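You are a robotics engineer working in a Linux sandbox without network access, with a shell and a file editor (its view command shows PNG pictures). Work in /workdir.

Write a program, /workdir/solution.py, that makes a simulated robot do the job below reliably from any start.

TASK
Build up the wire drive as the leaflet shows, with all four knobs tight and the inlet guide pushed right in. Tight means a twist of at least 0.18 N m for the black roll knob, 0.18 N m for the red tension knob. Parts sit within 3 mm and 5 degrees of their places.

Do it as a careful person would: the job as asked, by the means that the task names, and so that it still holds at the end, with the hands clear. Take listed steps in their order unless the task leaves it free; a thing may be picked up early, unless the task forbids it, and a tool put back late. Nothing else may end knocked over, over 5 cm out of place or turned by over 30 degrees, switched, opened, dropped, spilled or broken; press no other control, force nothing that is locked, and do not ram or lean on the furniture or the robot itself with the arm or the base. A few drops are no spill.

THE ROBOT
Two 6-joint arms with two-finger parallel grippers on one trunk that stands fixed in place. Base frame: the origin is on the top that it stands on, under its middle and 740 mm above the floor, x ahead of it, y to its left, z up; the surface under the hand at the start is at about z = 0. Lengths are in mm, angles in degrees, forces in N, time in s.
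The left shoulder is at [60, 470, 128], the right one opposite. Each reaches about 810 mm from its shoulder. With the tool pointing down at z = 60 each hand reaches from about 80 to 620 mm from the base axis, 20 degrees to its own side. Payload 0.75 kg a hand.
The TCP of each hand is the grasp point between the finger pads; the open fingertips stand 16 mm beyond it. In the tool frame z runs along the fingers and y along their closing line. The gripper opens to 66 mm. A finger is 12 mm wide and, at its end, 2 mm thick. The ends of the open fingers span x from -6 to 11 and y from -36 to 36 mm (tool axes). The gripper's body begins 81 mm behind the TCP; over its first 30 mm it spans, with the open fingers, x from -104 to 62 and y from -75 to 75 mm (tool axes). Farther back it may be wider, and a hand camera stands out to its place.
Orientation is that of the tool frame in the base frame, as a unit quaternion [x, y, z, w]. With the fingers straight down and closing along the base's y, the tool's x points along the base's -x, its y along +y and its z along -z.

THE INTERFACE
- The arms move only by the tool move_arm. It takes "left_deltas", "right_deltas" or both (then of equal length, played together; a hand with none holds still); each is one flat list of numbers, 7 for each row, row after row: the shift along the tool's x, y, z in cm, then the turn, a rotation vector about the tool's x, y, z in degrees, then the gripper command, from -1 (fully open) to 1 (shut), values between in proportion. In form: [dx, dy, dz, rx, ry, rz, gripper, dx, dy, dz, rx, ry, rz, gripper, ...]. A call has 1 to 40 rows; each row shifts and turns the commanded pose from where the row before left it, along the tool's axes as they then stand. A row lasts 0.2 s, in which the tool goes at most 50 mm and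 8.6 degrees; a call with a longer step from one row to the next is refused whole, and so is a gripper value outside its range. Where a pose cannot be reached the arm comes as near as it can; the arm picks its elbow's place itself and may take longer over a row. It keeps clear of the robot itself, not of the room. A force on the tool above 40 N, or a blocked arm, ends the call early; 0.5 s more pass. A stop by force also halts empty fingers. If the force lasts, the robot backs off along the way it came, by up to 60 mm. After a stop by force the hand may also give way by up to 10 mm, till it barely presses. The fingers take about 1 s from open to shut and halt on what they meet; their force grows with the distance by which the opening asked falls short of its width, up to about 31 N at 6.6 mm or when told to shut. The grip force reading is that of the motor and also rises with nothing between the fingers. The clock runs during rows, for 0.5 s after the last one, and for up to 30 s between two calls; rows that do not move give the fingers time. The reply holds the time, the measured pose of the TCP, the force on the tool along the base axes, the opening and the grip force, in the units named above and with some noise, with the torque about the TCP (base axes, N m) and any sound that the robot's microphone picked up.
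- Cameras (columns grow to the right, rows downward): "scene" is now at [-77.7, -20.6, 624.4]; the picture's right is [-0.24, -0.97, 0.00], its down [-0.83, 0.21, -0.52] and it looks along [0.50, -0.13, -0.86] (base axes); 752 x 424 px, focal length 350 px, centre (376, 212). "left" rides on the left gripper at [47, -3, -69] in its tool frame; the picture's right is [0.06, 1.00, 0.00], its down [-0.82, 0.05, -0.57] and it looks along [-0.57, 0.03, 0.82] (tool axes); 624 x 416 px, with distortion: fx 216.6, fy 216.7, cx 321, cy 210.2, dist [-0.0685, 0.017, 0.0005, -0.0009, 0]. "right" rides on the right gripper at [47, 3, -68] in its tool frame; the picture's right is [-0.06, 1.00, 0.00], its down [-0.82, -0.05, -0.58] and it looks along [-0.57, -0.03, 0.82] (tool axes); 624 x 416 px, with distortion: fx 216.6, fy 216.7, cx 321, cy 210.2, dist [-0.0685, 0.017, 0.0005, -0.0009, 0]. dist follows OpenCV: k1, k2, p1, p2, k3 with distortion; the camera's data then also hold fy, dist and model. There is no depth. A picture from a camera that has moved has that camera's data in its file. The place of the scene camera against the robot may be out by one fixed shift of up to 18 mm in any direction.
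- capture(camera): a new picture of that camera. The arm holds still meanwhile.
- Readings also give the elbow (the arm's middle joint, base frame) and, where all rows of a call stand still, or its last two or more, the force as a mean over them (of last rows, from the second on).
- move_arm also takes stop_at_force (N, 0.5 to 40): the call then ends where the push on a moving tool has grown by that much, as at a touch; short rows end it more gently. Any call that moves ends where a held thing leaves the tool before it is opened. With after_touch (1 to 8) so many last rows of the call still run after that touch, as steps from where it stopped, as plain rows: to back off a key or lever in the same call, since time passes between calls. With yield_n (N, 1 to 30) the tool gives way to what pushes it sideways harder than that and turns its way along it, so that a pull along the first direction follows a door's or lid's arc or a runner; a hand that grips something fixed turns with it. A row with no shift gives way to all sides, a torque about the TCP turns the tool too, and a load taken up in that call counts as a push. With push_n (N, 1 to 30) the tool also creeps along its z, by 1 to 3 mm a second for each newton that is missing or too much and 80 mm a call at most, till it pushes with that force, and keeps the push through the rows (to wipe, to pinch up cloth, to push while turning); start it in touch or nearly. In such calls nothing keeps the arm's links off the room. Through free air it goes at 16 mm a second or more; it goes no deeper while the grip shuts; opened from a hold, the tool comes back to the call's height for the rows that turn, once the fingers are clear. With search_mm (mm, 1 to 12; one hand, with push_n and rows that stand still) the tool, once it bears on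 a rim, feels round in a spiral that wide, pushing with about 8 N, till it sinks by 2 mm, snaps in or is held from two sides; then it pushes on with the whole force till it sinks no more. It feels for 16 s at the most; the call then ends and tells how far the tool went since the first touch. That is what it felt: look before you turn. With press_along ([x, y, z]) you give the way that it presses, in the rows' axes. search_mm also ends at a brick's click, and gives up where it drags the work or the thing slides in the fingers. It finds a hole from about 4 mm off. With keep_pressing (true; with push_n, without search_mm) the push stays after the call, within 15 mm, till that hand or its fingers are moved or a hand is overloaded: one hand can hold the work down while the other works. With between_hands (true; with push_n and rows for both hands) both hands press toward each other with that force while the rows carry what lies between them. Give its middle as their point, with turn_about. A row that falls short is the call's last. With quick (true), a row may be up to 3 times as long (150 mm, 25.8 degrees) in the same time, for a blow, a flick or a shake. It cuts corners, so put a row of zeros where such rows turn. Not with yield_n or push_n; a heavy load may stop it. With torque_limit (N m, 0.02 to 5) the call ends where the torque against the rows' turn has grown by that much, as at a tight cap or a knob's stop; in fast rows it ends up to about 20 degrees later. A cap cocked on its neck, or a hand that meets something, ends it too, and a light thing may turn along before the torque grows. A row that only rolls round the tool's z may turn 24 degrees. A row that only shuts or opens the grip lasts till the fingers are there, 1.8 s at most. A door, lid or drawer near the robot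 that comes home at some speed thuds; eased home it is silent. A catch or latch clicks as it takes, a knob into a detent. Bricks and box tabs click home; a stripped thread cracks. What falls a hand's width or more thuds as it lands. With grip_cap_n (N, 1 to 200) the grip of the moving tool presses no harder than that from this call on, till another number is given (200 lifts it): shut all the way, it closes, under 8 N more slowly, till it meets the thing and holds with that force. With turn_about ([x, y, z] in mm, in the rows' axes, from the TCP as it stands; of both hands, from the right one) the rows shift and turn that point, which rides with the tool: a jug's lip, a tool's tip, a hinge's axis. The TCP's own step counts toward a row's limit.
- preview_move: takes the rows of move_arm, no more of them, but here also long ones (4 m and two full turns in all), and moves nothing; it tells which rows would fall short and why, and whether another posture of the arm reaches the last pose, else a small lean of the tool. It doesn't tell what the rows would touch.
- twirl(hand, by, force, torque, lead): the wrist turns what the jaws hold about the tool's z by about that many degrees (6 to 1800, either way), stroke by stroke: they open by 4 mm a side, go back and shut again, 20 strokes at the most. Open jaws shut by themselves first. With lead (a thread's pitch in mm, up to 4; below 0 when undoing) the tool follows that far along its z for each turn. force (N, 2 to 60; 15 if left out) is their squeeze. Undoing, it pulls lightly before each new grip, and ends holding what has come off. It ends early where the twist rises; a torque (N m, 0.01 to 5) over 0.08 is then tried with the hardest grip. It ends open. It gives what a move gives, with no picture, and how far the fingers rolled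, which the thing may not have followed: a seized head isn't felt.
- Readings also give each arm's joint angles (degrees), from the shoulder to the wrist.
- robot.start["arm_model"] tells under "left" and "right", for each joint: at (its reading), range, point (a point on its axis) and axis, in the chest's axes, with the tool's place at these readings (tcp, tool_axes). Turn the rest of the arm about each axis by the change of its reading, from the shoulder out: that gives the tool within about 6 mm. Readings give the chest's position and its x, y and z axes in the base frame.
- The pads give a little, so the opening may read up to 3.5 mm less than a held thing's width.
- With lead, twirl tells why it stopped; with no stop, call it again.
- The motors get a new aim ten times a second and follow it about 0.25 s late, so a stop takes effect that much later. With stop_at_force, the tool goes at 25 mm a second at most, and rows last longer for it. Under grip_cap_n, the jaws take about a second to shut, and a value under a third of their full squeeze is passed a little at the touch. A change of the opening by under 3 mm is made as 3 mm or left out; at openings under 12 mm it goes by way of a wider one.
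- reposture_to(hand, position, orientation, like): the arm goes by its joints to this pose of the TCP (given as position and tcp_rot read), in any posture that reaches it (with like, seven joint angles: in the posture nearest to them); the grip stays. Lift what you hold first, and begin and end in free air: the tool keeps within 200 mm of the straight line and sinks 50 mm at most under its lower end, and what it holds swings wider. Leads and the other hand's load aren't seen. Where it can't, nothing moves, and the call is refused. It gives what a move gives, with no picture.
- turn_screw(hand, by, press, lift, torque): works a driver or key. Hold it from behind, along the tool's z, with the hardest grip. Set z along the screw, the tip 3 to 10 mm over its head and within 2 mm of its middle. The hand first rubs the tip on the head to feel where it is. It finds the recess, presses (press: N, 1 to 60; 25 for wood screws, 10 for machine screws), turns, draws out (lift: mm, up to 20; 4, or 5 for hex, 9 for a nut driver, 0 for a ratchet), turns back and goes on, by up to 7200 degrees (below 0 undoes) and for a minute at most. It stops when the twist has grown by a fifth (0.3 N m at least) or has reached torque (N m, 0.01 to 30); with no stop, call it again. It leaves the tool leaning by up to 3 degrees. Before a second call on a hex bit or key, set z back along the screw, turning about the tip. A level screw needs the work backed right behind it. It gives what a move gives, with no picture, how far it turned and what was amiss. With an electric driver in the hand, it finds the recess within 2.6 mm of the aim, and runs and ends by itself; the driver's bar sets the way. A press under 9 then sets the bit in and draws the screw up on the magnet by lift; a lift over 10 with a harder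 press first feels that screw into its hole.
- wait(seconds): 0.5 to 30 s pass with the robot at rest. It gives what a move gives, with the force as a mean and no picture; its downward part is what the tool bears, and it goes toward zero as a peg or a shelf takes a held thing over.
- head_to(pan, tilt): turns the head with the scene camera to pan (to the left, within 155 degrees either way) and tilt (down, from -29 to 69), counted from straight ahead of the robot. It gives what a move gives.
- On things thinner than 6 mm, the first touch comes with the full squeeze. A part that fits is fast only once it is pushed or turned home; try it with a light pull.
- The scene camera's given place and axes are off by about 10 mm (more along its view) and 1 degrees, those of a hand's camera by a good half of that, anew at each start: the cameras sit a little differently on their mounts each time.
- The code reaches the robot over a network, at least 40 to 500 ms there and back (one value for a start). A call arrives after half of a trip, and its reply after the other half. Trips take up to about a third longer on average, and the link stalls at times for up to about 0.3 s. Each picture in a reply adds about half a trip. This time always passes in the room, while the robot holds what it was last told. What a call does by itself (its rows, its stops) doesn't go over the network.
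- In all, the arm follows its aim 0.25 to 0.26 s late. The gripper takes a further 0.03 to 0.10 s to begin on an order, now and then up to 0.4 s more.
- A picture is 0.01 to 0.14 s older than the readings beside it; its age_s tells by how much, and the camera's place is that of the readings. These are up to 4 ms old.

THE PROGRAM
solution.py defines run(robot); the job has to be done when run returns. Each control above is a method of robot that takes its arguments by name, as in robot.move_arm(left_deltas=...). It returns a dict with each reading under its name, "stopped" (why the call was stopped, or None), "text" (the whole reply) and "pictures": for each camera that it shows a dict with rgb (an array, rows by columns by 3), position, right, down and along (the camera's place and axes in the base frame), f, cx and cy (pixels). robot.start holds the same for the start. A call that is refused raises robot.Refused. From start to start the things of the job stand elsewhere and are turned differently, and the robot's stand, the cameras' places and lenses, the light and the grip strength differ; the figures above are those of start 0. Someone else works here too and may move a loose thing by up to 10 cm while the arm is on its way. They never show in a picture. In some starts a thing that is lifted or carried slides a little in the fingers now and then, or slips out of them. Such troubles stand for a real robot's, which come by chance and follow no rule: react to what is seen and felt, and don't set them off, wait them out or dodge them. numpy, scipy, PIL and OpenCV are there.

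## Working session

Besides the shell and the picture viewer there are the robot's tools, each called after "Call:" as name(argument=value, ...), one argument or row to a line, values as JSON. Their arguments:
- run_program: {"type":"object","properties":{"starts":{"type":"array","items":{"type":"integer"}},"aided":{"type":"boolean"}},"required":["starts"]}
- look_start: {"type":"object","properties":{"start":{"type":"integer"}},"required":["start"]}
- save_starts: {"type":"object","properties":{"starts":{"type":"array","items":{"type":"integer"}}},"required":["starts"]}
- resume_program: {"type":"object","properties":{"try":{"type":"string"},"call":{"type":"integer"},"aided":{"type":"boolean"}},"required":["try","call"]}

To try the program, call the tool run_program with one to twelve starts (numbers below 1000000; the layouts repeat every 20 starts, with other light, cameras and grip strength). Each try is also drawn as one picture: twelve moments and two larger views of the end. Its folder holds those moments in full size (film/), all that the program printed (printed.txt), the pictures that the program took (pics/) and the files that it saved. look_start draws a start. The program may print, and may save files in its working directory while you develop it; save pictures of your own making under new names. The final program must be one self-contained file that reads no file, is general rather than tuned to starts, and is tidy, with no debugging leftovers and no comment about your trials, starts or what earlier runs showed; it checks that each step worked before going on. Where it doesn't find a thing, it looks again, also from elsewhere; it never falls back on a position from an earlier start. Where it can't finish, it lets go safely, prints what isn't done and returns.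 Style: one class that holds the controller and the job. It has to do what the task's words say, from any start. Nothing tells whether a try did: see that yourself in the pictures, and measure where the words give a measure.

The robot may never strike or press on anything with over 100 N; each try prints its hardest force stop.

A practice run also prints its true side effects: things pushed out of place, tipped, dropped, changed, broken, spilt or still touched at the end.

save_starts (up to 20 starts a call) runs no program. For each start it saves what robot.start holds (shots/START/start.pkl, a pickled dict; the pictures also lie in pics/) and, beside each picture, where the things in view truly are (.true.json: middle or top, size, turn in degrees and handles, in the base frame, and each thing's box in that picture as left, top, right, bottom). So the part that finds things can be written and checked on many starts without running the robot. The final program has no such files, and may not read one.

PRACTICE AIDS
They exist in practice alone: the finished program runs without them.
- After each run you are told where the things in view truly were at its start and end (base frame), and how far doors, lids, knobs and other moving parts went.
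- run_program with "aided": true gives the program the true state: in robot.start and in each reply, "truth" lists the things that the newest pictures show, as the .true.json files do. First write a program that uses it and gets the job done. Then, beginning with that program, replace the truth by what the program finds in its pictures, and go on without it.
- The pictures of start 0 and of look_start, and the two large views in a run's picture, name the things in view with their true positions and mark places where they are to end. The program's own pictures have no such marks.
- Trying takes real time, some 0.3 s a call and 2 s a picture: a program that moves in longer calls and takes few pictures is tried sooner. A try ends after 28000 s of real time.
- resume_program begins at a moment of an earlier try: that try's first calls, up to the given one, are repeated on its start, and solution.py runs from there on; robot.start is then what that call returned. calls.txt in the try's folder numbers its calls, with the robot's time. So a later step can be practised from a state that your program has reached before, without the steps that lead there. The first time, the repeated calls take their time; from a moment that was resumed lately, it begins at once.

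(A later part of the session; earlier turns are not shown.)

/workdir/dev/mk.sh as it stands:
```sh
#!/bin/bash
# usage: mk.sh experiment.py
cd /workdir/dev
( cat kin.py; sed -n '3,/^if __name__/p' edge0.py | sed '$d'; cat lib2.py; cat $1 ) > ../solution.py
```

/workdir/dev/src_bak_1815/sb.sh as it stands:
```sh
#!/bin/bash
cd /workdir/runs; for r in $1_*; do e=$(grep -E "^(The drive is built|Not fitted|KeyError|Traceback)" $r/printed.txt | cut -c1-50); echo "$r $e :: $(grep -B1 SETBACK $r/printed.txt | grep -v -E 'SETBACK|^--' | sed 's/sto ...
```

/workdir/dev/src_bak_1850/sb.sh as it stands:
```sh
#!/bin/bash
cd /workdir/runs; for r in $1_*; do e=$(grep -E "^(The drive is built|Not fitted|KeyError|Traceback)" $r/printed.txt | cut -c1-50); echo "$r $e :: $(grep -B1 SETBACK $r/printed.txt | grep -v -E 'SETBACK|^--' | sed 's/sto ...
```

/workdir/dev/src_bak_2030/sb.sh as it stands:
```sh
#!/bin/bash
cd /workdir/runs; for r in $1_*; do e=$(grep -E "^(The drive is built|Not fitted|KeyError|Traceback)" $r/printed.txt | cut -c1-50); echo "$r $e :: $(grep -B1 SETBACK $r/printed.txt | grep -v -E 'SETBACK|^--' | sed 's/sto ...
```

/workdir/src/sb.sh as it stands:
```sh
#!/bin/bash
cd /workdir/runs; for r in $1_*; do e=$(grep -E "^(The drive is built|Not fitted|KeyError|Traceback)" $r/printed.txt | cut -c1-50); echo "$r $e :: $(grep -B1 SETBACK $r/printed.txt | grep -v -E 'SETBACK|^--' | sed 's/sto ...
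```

```bash
cd /workdir/src; ./sb.sh 041 2>&1 | head -150
```

```text
041_start224 The drive is built. ::  1 feed roll: is not in the fingers; drops 1 tw 0.32 0.37 0.31 0.40 
041_start225 The drive is built. ::  1 red knob: sits badly in the fingers; drops 0 tw 0.33 0.45 0.41 0.40 
041_start226 The drive is built. ::  1 pressure arm: DROP; drops 1 tw 0.33 0.40 0.34 0.34 
041_start227 The drive is built. ::  drops 0 tw 0.34 0.33 0.38 0.36 
041_start228 The drive is built. ::  drops 0 tw 0.30 0.34 0.35 0.35 
041_start229 The drive is built. ::  1 pressure arm: a pose is out of reach of the right arm; drops 0 tw 0.35 0.37 0.35 0.35 
041_start230 The drive is built. ::  1 feed roll: the fingers did not get hold of the part; drops 0 tw 0.33 0.33 0.35 0.28 
041_start231 The drive is built. ::  drops 0 tw 0.33 0.37 0.29 0.33 
041_start232 The drive is built. ::  drops 0 tw 0.38 0.42 0.33 0.34 
041_start233 The drive is built. ::  drops 0 tw 0.36 0.32 0.27 0.28 
041_start234 The drive is built. ::  1 pressure arm: sits badly in the fingers; drops 0 tw 0.38 0.36 0.37 0.34 
041_start235 The drive is built. ::  1 feed roll: DROP; drops 1 tw 0.33 0.38 0.36 0.36 
```

```bash
cd /workdir/src; cat fin.py; cat mk.sh; ls -la; wc -l *.py
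```

```text
import re,ast
s=''.join(open('/workdir/src/'+f).read() for f in ('a_geo.py','b_models.py','c_vision.py','d_ctrl.py','e_job.py'))
s=s[:s.index("    def note(self")].rstrip()+'\n'
s=''.join(l for l in s.splitlines(True) if 'self.note(' not in l)
s+='\n\ndef run(robot):\n    WireDriveBuilder(robot).build()\n'
ast.parse(s)
for i,l in enumerate(s.split('\n')):
    if len(l)>120 or l!=l.rstrip(): print('LONG',i+1,l)
open('/workdir/src/final.py','w').write(s); print(len(s.split('\n')),'lines')
#!/bin/bash
cd /workdir/src
cat a_geo.py b_models.py c_vision.py d_ctrl.py e_job.py > core.py
( cat core.py dev.py $1 ) > ../solution.py
python -m py_compile ../solution.py
total 536
drwxr-xr-x  2 agent agent   4096 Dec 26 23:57 .
drwxr-xr-x 10 agent agent   4096 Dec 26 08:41 ..
-rw-r--r--  1 agent agent  11517 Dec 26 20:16 a_geo.py
-rw-r--r--  1 agent agent  12865 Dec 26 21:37 b_models.py
-rw-r--r--  1 agent agent  16783 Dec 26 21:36 c_vision.py
-rw-r--r--  1 agent agent   1736 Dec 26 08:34 col.py
-rw-r--r--  1 agent agent 104056 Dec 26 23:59 core.py
-rw-r--r--  1 agent agent  20965 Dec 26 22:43 d_ctrl.py
-rw-r--r--  1 agent agent   3761 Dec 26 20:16 dev.py
-rw-r--r--  1 agent agent   8227 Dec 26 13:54 du.py
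-rw-r--r--  1 agent agent   1338 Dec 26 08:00 e2.py
-rw-r--r--  1 agent agent   2031 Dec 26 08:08 e3.py
-rw-r--r--  1 agent agent   2524 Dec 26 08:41 e4.py
-rw-r--r--  1 agent agent    860 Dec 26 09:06 e5.py
-rw-r--r--  1 agent agent     29 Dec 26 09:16 e6.py
-rw-r--r--  1 agent agent   1273 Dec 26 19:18 e7.py
-rw-r--r--  1 agent agent   1111 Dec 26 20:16 e8.py
-rw-r--r--  1 agent agent  41926 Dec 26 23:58 e_job.py
-rw-r--r--  1 agent agent    226 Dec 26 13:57 ed.py
-rw-r--r--  1 agent agent  53972 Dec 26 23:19 er.py
-rw-r--r--  1 agent agent    492 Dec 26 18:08 fin.py
-rw-r--r--  1 agent agent 101052 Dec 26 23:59 final.py
-rw-r--r--  1 agent agent   1641 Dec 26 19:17 lay.py
-rwxr-xr-x  1 agent agent    173 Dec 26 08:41 mk.sh
-rw-r--r--  1 agent agent   3328 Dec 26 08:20 pm.py
-rwxr-xr-x  1 agent agent    135 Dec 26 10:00 pr.sh
-rw-r--r--  1 agent agent    477 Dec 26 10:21 res.py
-rw-r--r--  1 agent agent    545 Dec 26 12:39 rx.py
-rwxr-xr-x  1 agent agent    483 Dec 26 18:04 sb.sh
-rw-r--r--  1 agent agent    199 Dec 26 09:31 sh.py
-rw-r--r--  1 agent agent   1465 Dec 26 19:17 t.py
-rw-r--r--  1 agent agent    716 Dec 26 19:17 t10.py
-rw-r--r--  1 agent agent    821 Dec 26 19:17 t11.py
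-rw-r--r--  1 agent agent    968 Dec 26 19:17 t12.py
-rw-r--r--  1 agent agent    368 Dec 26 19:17 t13.py
-rw-r--r--  1 agent agent   1497 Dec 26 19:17 t14.py
-rw-r--r--  1 agent agent    342 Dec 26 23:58 t15.py
-rw-r--r--  1 agent agent   1407 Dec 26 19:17 t2.py
-rw-r--r--  1 agent agent    863 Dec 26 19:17 t3.py
-rw-r--r--  1 agent agent    507 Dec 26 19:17 t4.py
-rw-r--r--  1 agent agent    675 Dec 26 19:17 t5.py
-rw-r--r--  1 agent agent   1023 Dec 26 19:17 t6.py
-rw-r--r--  1 agent agent   1483 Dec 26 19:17 t7.py
-rw-r--r--  1 agent agent   1477 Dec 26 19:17 t8.py
-rw-r--r--  1 agent agent   1002 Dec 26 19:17 t9.py
-rw-r--r--  1 agent agent    520 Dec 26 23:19 x1.txt
   267 a_geo.py
   210 b_models.py
   316 c_vision.py
    28 col.py
  1924 core.py
   381 d_ctrl.py
    59 dev.py
   109 du.py
    22 e2.py
    26 e3.py
    34 e4.py
    12 e5.py
     1 e6.py
    19 e7.py
    19 e8.py
   750 e_job.py
     4 ed.py
    12 er.py
     9 fin.py
  1894 final.py
    27 lay.py
    28 pm.py
     5 res.py
     7 rx.py
     3 sh.py
    24 t.py
    11 t10.py
    16 t11.py
    11 t12.py
     6 t13.py
    24 t14.py
     5 t15.py
    21 t2.py
    12 t3.py
    10 t4.py
    14 t5.py
    16 t6.py
    16 t7.py
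    29 t8.py
     8 t9.py
  6389 total
```

```bash
cd /workdir/src; mkdir -p ../dev/src_bak_0045; cp *.py *.sh ../dev/src_bak_0045/; python fin.py; cp final.py /workdir/solution.py; python -m py_compile /workdir/solution.py; grep -n -i -E "note\(|pickle|traceback|open\(|truth|debug|trial|start [0-9]" /workdir/solution.py; sed -n 1,480p /workdir/solution.py
```

```text
1895 lines
"""Builds up the wire drive in the order of its leaflet.

Lengths are in mm and angles in degrees. A pose is a 4 x 4 matrix.
"""
from itertools import product

import cv2
import numpy as np
from scipy import ndimage
from scipy.spatial.transform import Rotation

# ---------------------------------------------------------------- poses


def twist(d):
    """The pose of a shift (first three numbers) and a rotation vector (last three)."""
    pose = np.eye(4)
    pose[:3, :3] = cv2.Rodrigues(np.radians(np.asarray(d[3:], float)))[0]
    pose[:3, 3] = d[:3]
    return pose


def untwist(pose):
    return np.r_[pose[:3, 3], Rotation.from_matrix(pose[:3, :3]).as_rotvec(degrees=True)]


def shift(x=0.0, y=0.0, z=0.0):
    pose = np.eye(4)
    pose[:3, 3] = x, y, z
    return pose


def turn(axis, angle):
    i, j = {'x': (1, 2), 'y': (2, 0), 'z': (0, 1)}[axis]
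    pose = np.eye(4)
    pose[i, i] = pose[j, j] = np.cos(np.radians(angle))
    pose[j, i] = np.sin(np.radians(angle))
    pose[i, j] = -pose[j, i]
    return pose


def inv(pose):
    return np.linalg.inv(pose)


def apply(pose, points):
    return np.asarray(points, float) @ pose[:3, :3].T + pose[:3, 3]


def unit(v):
    return v / (np.linalg.norm(v, axis=-1, keepdims=True) + 1e-12)


def wrap(angle, period=360):
    return (angle + period / 2) % period - period / 2


def yaw_of(pose):
    return np.degrees(np.arctan2(pose[1, 0] - pose[0, 1], pose[0, 0] + pose[1, 1]))


def tilt_of(pose):
    return np.degrees(np.arccos(np.clip(pose[2, 2], -1, 1)))


def spread(*deviations):
    return np.diag(np.square(np.array(deviations, float)))


def spread_at(covariance, pose):
    """The same doubt, told in a frame that has that pose in the first."""
    slopes = np.transpose([untwist(inv(pose) @ twist(d) @ pose) / 0.01 for d in np.eye(6) * 0.01])
    return slopes @ covariance @ slopes.T


def levelled(pose):
    return shift(*pose[:3, 3]) @ turn('z', yaw_of(pose))


def apart(a, b):
    return np.linalg.norm(a[:3, 3] - b[:3, 3])


def askew(a, b):
    return np.degrees(np.arccos(np.clip(((a[:3, :3] * b[:3, :3]).sum() - 1) / 2, -1, 1)))


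# ---------------------------------------------------------------- the arms

SIDE = {'left': -1, 'right': 1}
UPPER_ARM, FOREARM, HAND_LENGTH, ELBOW_BEND = 305.9, 300.0, 199.7, 11.31
JOINT_LOW = np.array([-175, -104, 2, -175, 7, -175.0])  # The wrist stays bent, so that it cannot flip over.
JOINT_HIGH = np.array([79, 70, 152, 175, 126, 175.0])  # Beyond these the arm meets its own base.
DOWN = turn('y', 180)
OTHER = {'left': 'right', 'right': 'left'}
CAMERA_MOUNT = {'left': twist([47.3, -2.9, -67.8, -28.075, -26.413, 83.595]),
                'right': twist([46.95, 2.5, -68.2, -26.872, -28.505, 90.184])}


def shoulder(hand):
    return np.array([60, -470 * SIDE[hand], 128.0])


def forward(hand, q):
    """The tool's pose at the joint angles q."""
    s = SIDE[hand]
    return (shift(*shoulder(hand)) @ turn('z', s * q[0]) @ turn('y', q[1] + ELBOW_BEND)
            @ shift(z=UPPER_ARM) @ turn('y', q[2] - 90 - ELBOW_BEND) @ shift(FOREARM)
            @ turn('x', s * q[3]) @ turn('y', q[4]) @ turn('x', s * q[5])
            @ shift(HAND_LENGTH) @ turn('y', 90))


def joints(hand, pose):
    """The joint angles, elbow up, for a pose of the tool; None if it is too far away."""
    s = SIDE[hand]
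    wrist = pose[:3, 3] - pose[:3, 2] * HAND_LENGTH - shoulder(hand)
    d = np.linalg.norm(wrist)
    if not 60 < d < UPPER_ARM + FOREARM - 0.2:
        return None
    waist = np.degrees(np.arctan2(wrist[1], wrist[0]))
    lift = np.degrees(np.arccos((UPPER_ARM ** 2 + d * d - FOREARM ** 2) / (2 * UPPER_ARM * d)))
    inner = np.degrees(np.arccos((UPPER_ARM ** 2 + FOREARM ** 2 - d * d) / (2 * UPPER_ARM * FOREARM)))
    q1 = 90 - np.degrees(np.arcsin(wrist[2] / d)) - lift - ELBOW_BEND
    q2 = 180 - inner + ELBOW_BEND
    m = (turn('z', waist) @ turn('y', q1 + q2 - 90)).T @ pose @ turn('y', -90)
    q3, q4, q5 = np.degrees([np.arctan2(m[1, 0], -m[2, 0]), np.arccos(np.clip(m[0, 0], -1, 1)),
                             np.arctan2(m[0, 1], m[0, 2])])
    return np.array([s * waist, q1, q2, s * q3, q4, s * q5])


def motor_aim(hand, q, lag):
    """The commanded pose at which the joints rest at q; lag (-1 to 1) is their place within friction."""
    reach = np.hypot(*(forward(hand, q)[:2, 3] - shoulder(hand)[:2]))
    friction = np.array([0.1, 0.15 + 0.0013 * reach, 0.38, 0.2, 0.25, 0.18])
    sag = np.array([0, friction[1] + 0.2, 0.45, 0, 0, 0])
    return forward(hand, q - sag - lag * friction)


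# ---------------------------------------------------------------- shapes
#
# A shape is a list of convex solids. Each solid carries marks: points on its edges, by which it is
# found in a picture. A mark is a row of: point (3), direction (3), the normals of the two faces
# that meet there (3 + 3), the edge's rounding, and its weight as an outline and as a crease.


def marks_along(a, b, n1, n2, rounding=0.0, weights=(1, 0.5), step=2.5, trim=1.5):
    a, b = np.array(a, float), np.array(b, float)
    length = np.linalg.norm(b - a) - 2 * trim
    count = max(1, int(length / step))
    points = a + np.outer(trim + length * (np.arange(count) + 0.5) / count, unit(b - a))
    return np.c_[points, np.tile(np.r_[unit(b - a), n1, n2, rounding, weights], (count, 1))]


def marks_around(radius, z, face, side, rounding=0.0, weights=(1, 0.5), centre=(0, 0)):
    """Marks on a circle where a face (+1 up, -1 down) meets a wall (side 1) or just ends (side 0)."""
    count = max(12, int(radius * 3.5))
    angle = np.arange(count) * 2 * np.pi / count
    out = np.c_[np.cos(angle), np.sin(angle), 0 * angle]
    up = np.tile([0, 0, face], (count, 1))
    points = out * (radius - rounding) + [*centre, z - face * rounding]
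    return np.c_[points, np.cross([0, 0, 1], out), up, out if side else up,
                 np.tile([rounding, *weights], (count, 1))]


def prism(outline, z0, z1, colour, at=np.eye(4), rounding=0.0, weights=(1, 0.5), holes=(), step=2.5):
    """An upright prism on an anticlockwise outline, with holes (x, y, radius) in its top."""
    outline = np.array(outline, float)
    along = unit(np.roll(outline, -1, 0) - outline)
    normals = np.c_[along[:, 1], -along[:, 0], 0 * along[:, 0]]
    before = np.roll(normals, 1, 0)
    corners = np.c_[outline, 0 * along[:, 0]]
    core = corners - rounding * (normals + before) / (1 + (normals * before).sum(1))[:, None]
    low, high = core + [0, 0, z0 + rounding], core + [0, 0, z1 - rounding]
    marks = [marks_around(r, z1, 1, 0, weights=(0, 1), centre=(x, y)) for x, y, r in holes]
    for i, normal in enumerate(normals):
        j = (i + 1) % len(normals)
        marks += [marks_along(low[i], high[i], before[i], normal, rounding, weights, step),
                  marks_along(high[i], high[j], [0, 0, 1], normal, rounding, weights, step),
                  marks_along(low[i], low[j], [0, 0, -1], normal, rounding, weights, step)]
    rim = np.linspace(corners, np.roll(corners, -1, 0), 4, endpoint=False).reshape(-1, 3)
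    return dict(at=at, colour=colour, marks=np.vstack(marks), z=(z0, z1), corners=corners, rim=rim, holes=holes,
                normals=normals, offsets=(normals * corners).sum(1), slack=0.3 + 0.35 * rounding,
                size=np.hypot(np.hypot(*outline.T).max(), max(-z0, z1)))


def box(x, y, z, colour, **options):
    return prism([(x[0], y[0]), (x[1], y[0]), (x[1], y[1]), (x[0], y[1])], *z, colour, **options)


def rod(radius, z0, z1, colour, at=np.eye(4), show='side top foot', rounding=0.0, holes=(), weight=1.0):
    """An upright cylinder; show names the edges that are sharp enough to be looked for."""
    marks = [np.zeros((0, 15))] + [marks_around(r, z1, 1, 0, weights=(0, 1)) for r in holes]
    if 'top' in show:
        marks.append(marks_around(radius, z1, 1, 1, rounding, (weight, weight / 2)))
    if 'foot' in show:
        marks.append(marks_around(radius, z0, -1, 1, rounding, (weight, 0)))
    rim = np.array([turn('z', angle)[:3, 0] * radius for angle in range(0, 360, 30)])
    return dict(at=at, colour=colour, marks=np.vstack(marks), z=(z0, z1), radius=radius, rim=rim,
                holes=[(0, 0, r) for r in holes], side=weight * ('side' in show), slack=0.3 + 0.35 * rounding,
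                size=np.hypot(radius, max(-z0, z1)))


def placed(shape, pose):
    return [dict(solid, at=pose @ solid['at']) for solid in shape]


def hull(shape):
    """Points on the upper and lower rims of the shape's solids."""
    return np.vstack([apply(solid['at'], solid['rim'] + [0, 0, z]) for solid in shape for z in solid['z']])


def solid_edges(solid, eye):
    """Points, directions, outward normals (zero on creases) and weights of the edges facing the eye."""
    eye = apply(inv(solid['at']), eye)
    m = solid['marks']
    a, b = (((eye - m[:, :3]) * m[:, i:i + 3]).sum(1, keepdims=True) for i in (6, 9))
    crease = (a > 0) & (b > 0)
    normals = unit(np.where(crease, m[:, 6:9] + m[:, 9:12], abs(b) * m[:, 6:9] + abs(a) * m[:, 9:12]))
    weights = np.where(crease, m[:, 14:], m[:, 13:14] * ((a > 0) | (b > 0)))
    rows = [np.c_[m[:, :3] + m[:, 12:13] * normals, m[:, 3:6], normals * ~crease, weights]]
    if solid.get('side') and np.hypot(*eye[:2]) > 1.2 * solid['radius']:
        z = np.arange(solid['z'][0] + 1.5, solid['z'][1] - 1, 2)
        for sign in (-1, 1):
            angle = np.arctan2(eye[1], eye[0]) + sign * np.arccos(solid['radius'] / np.hypot(*eye[:2]))
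            out = np.array([np.cos(angle), np.sin(angle), 0])
            rows.append(np.c_[out * solid['radius'] + np.outer(z, [0, 0, 1]),
                              np.tile(np.r_[0, 0, 1, out, solid['side']], (len(z), 1))])
    rows = np.vstack(rows)
    rows = rows[rows[:, 9] > 0]
    axes = solid['at'][:3, :3].T
    return np.c_[apply(solid['at'], rows[:, :3]), rows[:, 3:6] @ axes, rows[:, 6:9] @ axes, rows[:, 9]]


def ray_entry(solid, eye, points, grow=0.0):
    """Where the rays from the eye (0) to the points (1) enter the solid; inf where they miss it."""
    back = inv(solid['at'])
    eye = apply(back, eye)
    rays = apply(back, points) - eye + 1e-9
    ends = (np.array(solid['z']) + [-grow, grow] - eye[2]) / rays[:, 2:]
    enter, leave = ends.min(1), ends.max(1)
    if 'radius' in solid:
        a, b = (rays[:, :2] ** 2).sum(1), rays[:, :2] @ eye[:2]
        root = np.sqrt(np.maximum(b * b - a * (eye[:2] @ eye[:2] - (solid['radius'] + grow) ** 2), 0))
        enter, leave = np.maximum(enter, (-b - root) / a), np.minimum(leave, (-b + root) / a)
    else:
        rate = rays @ solid['normals'].T
        cuts = (solid['offsets'] + grow - solid['normals'] @ eye) / rate
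        enter = np.maximum(enter, np.where(rate < 0, cuts, -np.inf).max(1))
        leave = np.minimum(leave, np.where(rate > 0, cuts, np.inf).min(1))
    return np.where((enter < leave) & (leave > 0), enter, np.inf)


def gap_to(shape, points):
    """The distance of each point from the shape, below zero inside it."""
    gaps = np.full(len(points), np.inf)
    for solid in shape:
        p = apply(inv(solid['at']), points)
        if 'radius' in solid:
            across = np.hypot(p[:, 0], p[:, 1]) - solid['radius']
        else:
            across = (p @ solid['normals'].T - solid['offsets']).max(1)
        along = np.maximum(solid['z'][0] - p[:, 2], p[:, 2] - solid['z'][1])
        outside = np.hypot(np.maximum(across, 0), np.maximum(along, 0))
        gaps = np.minimum(gaps, outside + np.minimum(np.maximum(across, along), 0))
    return gaps


# ---------------------------------------------------------------- the drive and its parts
#
# The drive's frame lies on the table under the two dowels, x toward the motor and y along the wire.
# A part's frame lies in the plane on which it stands, turned as it is to sit on the drive.

ALONG_X, ALONG_Y = turn('y', 90), turn('x', -90)
PLATE = box((-65, 70), (-100, 100), (40, 50), 'grey', rounding=2.7, weights=(1, 0), step=3)
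BLOCKS = [box((-13, 13), (-11, 11), (47, 81), 'grey', at=shift(0, y), rounding=0.8, step=3) for y in (87, -87)]
DRIVE = [PLATE, *BLOCKS,
         rod(5, 97, 98, 'grey', shift(z=69) @ ALONG_Y, show='', holes=[4.3]),
         rod(21, 50, 63, 'grey', shift(-35), show=''),
         rod(3.9, -125, -69, 'brass', shift(z=69) @ ALONG_Y, show='side'),
         box((-60, 65), (-92, 92), (0, 41), 'blue', weights=(0, 0)),
         box((-12, 12), (-114, 114), (0, 7), 'black', weights=(0, 0)),
         rod(23, 60, 131, 'black', shift(0, -20, 24) @ ALONG_X, show='')]
for sign in (1, -1):
    DRIVE += [rod(8.9, 50, 52, 'grey', shift(-20.5, 40 * sign), show='top', weight=0.6),
              rod(4.9, 52, 74, 'grey', shift(-20.5, 40 * sign), show='side'),
              rod(4, 74, 84, 'grey', shift(-20.5, 40 * sign), show='side'),
              rod(2.4, 50, 60.5, 'grey', shift(0, 9 * sign), show='side foot'),
              rod(3.9, 50, 73.5, 'grey', shift(44, 17 * sign), show='side foot'),
              rod(3.9, 50, 81, 'grey', shift(44, 63 * sign), show='side foot')]
LEAFLET = [box((0, 4), (-215, 215), (0, 330), 'white', at=turn('y', 35))]

LYING = shift(z=8) @ turn('x', 90)
HEXAGON = [(9.15 * np.cos(a), 9.15 * np.sin(a)) for a in np.arange(6) * np.pi / 3]
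SHAPES = {
    'centre guide': [box((-7.9, 7.9), (-16.9, 16.9), (0, 33.9), 'white', rounding=0.7, step=2)],
    'gear': [rod(21.1, 0, 10.9, 'steel', weight=0.3), rod(10.85, 10.9, 22, 'steel', holes=[5.1]),
             rod(9.87, 22, 23, 'steel', show='top', holes=[6.1])],
    'feed roll': [rod(19.9, 0, 13.7, 'blue', rounding=0.3, holes=[11.45])],
    'black knob': [rod(14.4, 4.9, 16.9, 'black', weight=0.4), rod(13.7, 16.9, 17.9, 'black', show='top', weight=0.5),
                   rod(12.25, 17.9, 20, 'black', show='top'), rod(9, 0, 4.9, 'black', show='')],
    'pressure arm': [box((-11.9, 11.9), (-33.9, 33.9), (0, 22), 'light', rounding=0.4,
                         holes=[(0, 23, 4.2), (0, -23, 4.2)]),
                     rod(14.9, 12.5, 25.7, 'black', shift(-27.3), show='side top', rounding=0.5),
                     rod(5, 25.7, 27.5, 'light', shift(-27.3), show='top'),
                     box((-37.6, -11.9), (-11.8, 11.8), (0, 12.5), 'light', weights=(0.4, 0))],
    'red knob': [rod(13, 5.3, 23.85, 'red', weight=0.4), rod(12.55, 23.85, 26.05, 'red', show='top', weight=0.5),
                 rod(11.1, 26.05, 28, 'red', show='top'), rod(9, 0, 5.3, 'red', show='')],
    'inlet guide': [prism(HEXAGON, -18, 0, 'brass', LYING, rounding=0.1, step=1.5),
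                    rod(3.8, 0, 23, 'brass', LYING, show='side'), rod(2.1, 23, 28.8, 'brass', LYING, show='top')],
}
PERIOD = dict.fromkeys(SHAPES, 0) | {'centre guide': 180, 'pressure arm': 360, 'inlet guide': 360}
# The dark markings on the centre guide, which are its seam, the wire's mouths and the dowel holes: for each
# a point, the normal of the face, and the way from the point to plain ground on either side.
MARKINGS = np.array([marking for s in (1, -1) for marking in (
    *[((7.9 * s, y, 14), (s, 0, 0), (0, 0, 3)) for y in (-8, 0, 8)],
    ((0, 16.9 * s, 19), (0, s, 0), (5, 0, 0)), ((0, 9 * s, 0), (0, 0, -1), (5, 0, 0)))])
ROLLED_INLET = placed(SHAPES['inlet guide'], LYING @ turn('z', 30) @ inv(LYING))
# The share of a part's edges that a picture shows when nothing is amiss.
CLEARNESS = {'centre guide': 0.9, 'gear': 0.6, 'feed roll': 0.87, 'black knob': 0.62, 'pressure arm': 0.85,
             'red knob': 0.75, 'inlet guide': 0.8}

# The fingers' edges in the tool frame, for the finger on the +y side of a shut gripper.
FINGER_EDGES = [((5, 0, 16.56), (0, 0, 16.44), (0, -1, 1)),
                ((-3.81, 0.57, 10), (-18.32, 4.62, -30), (-1, -1, 0)),
                ((9.34, 3.84, 12), (14.1, 14.43, -12), (1, 0.3, 0))]
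FINGER_OUTLINE = [(8.4, 0, 16.6), (8.4, 1.9, 16.6), (14.1, 14.4, -12), (14.1, 40, -12), (14.1, 90, -12),
                  (-30, 70, -60), (-31, 8.1, -65), (-18.3, 4.6, -30), (-1.5, 0, 16.5)]


# Sections of a finger: z, from x, to x, thickness.
FINGER_SECTIONS = [(-70, -25, 25, 27), (-45, -28, 28, 27), (-25, -16.5, 18, 20), (-12, -12, 14, 14.4),
                   (0, -7.4, 11.7, 9.1), (8, -4.6, 10, 5.6), (16.5, -1.5, 8.4, 2)]
FINGERTIPS = shift(3.4, 0, 16.5)
# Ways in which a part may have slid between the fingers.
SLIDES = [shift(x, 0, z) @ FINGERTIPS @ turn('y', pitch) @ inv(FINGERTIPS)
          for x in (0, -4, 4) for z in (0, -4, 4) for pitch in range(-35, 36, 7) if abs(pitch) < 15 or z == 0]


def hand_points(opening):
    """Points on the hand's surface in the tool frame, and the room that each should be given."""
    sections = np.array(FINGER_SECTIONS)
    points = []
    for z in (16.5, 12, 8, 4, 0, -6, -12, -18, -25, -35, -45, -58, -70):
        x0, x1, thick = (np.interp(z, sections[:, 0], column) for column in sections.T[1:])
        points += [(x, side * (opening / 2 + y), z) for x in np.linspace(x0, x1, 3)
                   for y in (0.1 * (16.5 - z), thick) for side in (1, -1)]
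    points += [(x, y, -81) for x in range(-36, 63, 14) for y in range(-75, 76, 15)]
    points += [(x, y, -81) for x in range(-104, -40, 17) for y in range(-30, 31, 15)]
    points += [(-104, y, -125) for y in (-30, 0, 30)]
    points += [(x, y, z) for x, z in ((42, -58), (55, -59), (68, -60), (68, -85)) for y in (-15, 0, 15)]
    points = np.array(points, float)
    return points, np.interp(points[:, 2], (-80, 16.5), (8, 0))


def grip_at(x, y, z, heading, pitch, tips=FINGERTIPS):
    """A part's pose in the tool frame, held with the fingertips at that point of it."""
    lifted = shift(x, y, z + 5 * abs(np.sin(np.radians(pitch))))
    return inv(lifted @ turn('z', heading) @ turn('y', pitch) @ DOWN @ inv(tips))


def grips(x, y, z, headings, width, cost=0.0, fits=True, skews=(0,)):
    return [dict(pose=grip_at(x, y, z, heading, pitch), width=width, cost=cost + (pitch / 20) ** 2,
                 fits=fits and -30 < pitch < 20, skews=skews)
            for heading in headings for pitch in (0, -12, -24, -33, -41, 15, 28, 40)]


def knob_grips(z, width):
    """A knob is screwed on only when it is held on the axis of the wrist."""
    on_axis = dict(pose=grip_at(0, 0, z, 0, 0, shift(z=16.5)), width=width, cost=0, fits=True, skews=(0,))
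    return [on_axis] + grips(0, 0, z - 1, [0], width, fits=False)


def clear_of_hand(kind, grip):
    return gap_to(placed(SHAPES[kind], grip['pose']), hand_points(grip['width'] + 13)[0]).min() > 1.5


# The ways to hold each part: its pose in the tool frame, its width there, a cost, whether it can be fitted so,
# the angles by which the hand may come askew, because the fingers turn a flat-sided part as they shut,
# and the step in which the grip can be spun round the part.
SKEWS = (0, -15, 15)
GRIPS = {'centre guide': grips(0, 0, 17, [90], 15.8, skews=SKEWS) + grips(0, 0, 17, [0], 33.8, 0.5, skews=(0, -8, 8)),
         'gear': grips(0, 0, 12.5, [0], 21.6),
         'feed roll': grips(0, 0, 2.5, [0], 39.8),
         'black knob': knob_grips(8, 28.8),
         'pressure arm': (grips(0, 28, 5, [90, 270], 23.8, skews=SKEWS) + grips(0, -28, 5, [90, 270], 23.8, skews=SKEWS)
                          + grips(-27.3, 0, 14, [0, 180], 29.8, 2, fits=False)),
         'red knob': knob_grips(9, 26),
         'inlet guide': (grips(0, 11.5, 2.5, [90, 270], 18.3, skews=SKEWS)
                         + grips(0, -5.4, 2.5, [0, 180], 46.8, 3, fits=False))}
GRIPS = {kind: [dict(grip, spin=PERIOD[kind] or 15) for grip in ways if clear_of_hand(kind, grip)]
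         for kind, ways in GRIPS.items()}

# How a part may lie after a fall: the point and width at which it is then gripped, what it shows from below,
# the heading of the axis about which it has toppled, and the leans at which it comes to rest.
WASHER = rod(9.1, -2, 0.1, 'brass', DOWN, holes=[4.3], show='top')
ARM_UNDERSIDE = [rod(4.3, -1, 0, 'light', shift(0, y) @ DOWN, show='', holes=[4.2]) for y in (23, -23)]
FALLS = [('centre guide', (0, 0, 17), 33.8, [], 0, (90, 180)),
         ('centre guide', (0, 0, 17), 15.8, [], 90, (90,)),
         ('gear', (0, 0, 5.5), 42.2, [rod(18, -1, 0, 'steel', DOWN, show='', holes=[5.1])], 0, (25, 90, 133, 180)),
         ('feed roll', (0, 0, 6.9), 39.8, [rod(19, -1, 0, 'blue', DOWN, show='', holes=[11.45])], 0, (25, 90)),
         ('black knob', (0, 0, 11), 28.8, [WASHER], 0, (42, 90, 140, 180)),
         ('pressure arm', (-27.3, 0, 18), 29.8, ARM_UNDERSIDE, 0, (90, 171)),
         ('red knob', (0, 0, 14.5), 26, [WASHER], 0, (90, 139, 180))]
UPRIGHT = {kind: kind for kind in SHAPES}
RIGHTING = 78  # How far a hand can tip a part between taking it off the table and setting it down.


def add_fallen(kind, waist, width, underside, axis, lean):
    """Makes a kind of its own of a way in which a part may lie, with grips to move it and to tip it back."""
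    name, angle = '%s leaning by %d about %d' % (kind, lean, axis), min(lean, RIGHTING)
    shape = placed(SHAPES[kind] + underside, turn('y', lean) @ turn('z', axis) @ inv(shift(*waist)))
    before, after = (-hull(placed(shape, turn('y', -tipped)))[:, 2].min() for tipped in (0, angle))
    UPRIGHT[name], SHAPES[name], CLEARNESS[name] = kind, placed(shape, shift(z=before)), CLEARNESS[kind]
    PERIOD[name], GRIPS[name] = PERIOD[kind] if lean == 180 else 360, []
    tipping = [(0, 0.42 * angle), (0, 0.51 * angle), (180, -0.49 * angle), (180, -0.58 * angle)]
    moving = [(0, -36), (0, -8), (180, -8), (180, 28)] + [(90, -8), (270, -8), (90, -30), (270, -30)] * (lean == 90)
    ends = np.percentile(hull(shape)[:, 0], (0, 100))
    for heading, pitch in tipping + moving:
        x, across = (ends.mean(), np.ptp(ends)) if heading % 180 else (0, width)
        tool = shift(x, 0, max(before, 9.5)) @ turn('z', heading) @ turn('y', pitch) @ DOWN
        pose = shift(3.4, 0, 11.5) @ inv(tool)
        grip = dict(pose=pose, width=across, cost=heading % 180 / 45, fits=False, skews=(0, -10, 10),
                    spin=PERIOD[name] or 15)
        if (heading, pitch) in tipping:
            grip['tipped'] = dict(grip, pose=pose @ shift(z=before) @ turn('y', angle) @ shift(z=-after), spin=15)
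        GRIPS[name] += [grip] * int(clear_of_hand(name, grip))


for *fall, leans in FALLS:
    for lean in leans:
        add_fallen(*fall, lean)

# A part that lies anyhow on the drive is handled as a mere lump.
LUMP = 'lump'
UPRIGHT[LUMP], SHAPES[LUMP], CLEARNESS[LUMP], PERIOD[LUMP] = LUMP, [rod(22, 0, 25, 'grey', show='')], 1, 0

# The ways for the centre guide to lie, with their turns, that only its markings tell apart.
ON_FACE, UPSIDE_DOWN, ON_END = (name for name in SHAPES if name != UPRIGHT[name] == 'centre guide')
LOOK_ALIKES = [[('centre guide', 0), (UPSIDE_DOWN, 0), (ON_END, 90), (ON_END, 270)],
               [(ON_FACE, angle) for angle in range(0, 360, 90)]]

# The leaflet's steps: the part, its seat on the drive, the way out of the seat, and how far out the part comes free.
UP, LEFT = np.array([0, 0, 1.0]), np.array([0, 1.0, 0])
LIFT = 35 * UP
STEPS = [dict(kind=kind, seat=seat, out=out, depth=depth) for kind, seat, out, depth in [
    ('centre guide', shift(z=50), UP, 10.5),
    *[('gear', shift(-20.5, y, 52), UP, 32) for y in (40, -40)],
    *[('feed roll', shift(-20.5, y, 63), UP, 12) for y in (40, -40)],
    *[('black knob', shift(-20.5, y, 75), UP, 9) for y in (40, -40)],
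    *[('pressure arm', shift(44, y, 50), UP, 31) for y in (40, -40)],
    *[('red knob', shift(44, y, 72), UP, 9) for y in (63, -63)],
    ('inlet guide', shift(0, 98, 61), LEFT, 29)]]


def shape_of(part):
    return placed(SHAPES[part['kind']], part['pose'])


def middle_of(part):
    return hull(shape_of(part)).mean(0, keepdims=True)


def in_workspace(part):
    """Whether a part lies on the table within the arms' reach, and not where the robot's own feet stand."""
    place = middle_of(part)[0, :2]
    reach = min(np.hypot(*(place - shoulder(hand)[:2])) for hand in SIDE)
    return np.hypot(*place) > 60 and abs(place[1]) < 520 and 115 < reach < 700


def overlap(a, b):
    """Whether two sightings of parts claim the same piece of the table."""
    def reaches_into(part, other):
        inner = [(corners + corners.mean(0)) / 2 for corners in (hull([solid]) for solid in shape_of(part))]
        return gap_to(shape_of(other), middle_of(part))[0] < 4 or gap_to(shape_of(other), np.vstack(inner)).min() < 0
    return apart(a['pose'], b['pose']) < 90 and (reaches_into(a, b) or reaches_into(b, a))


# ---------------------------------------------------------------- pictures
```

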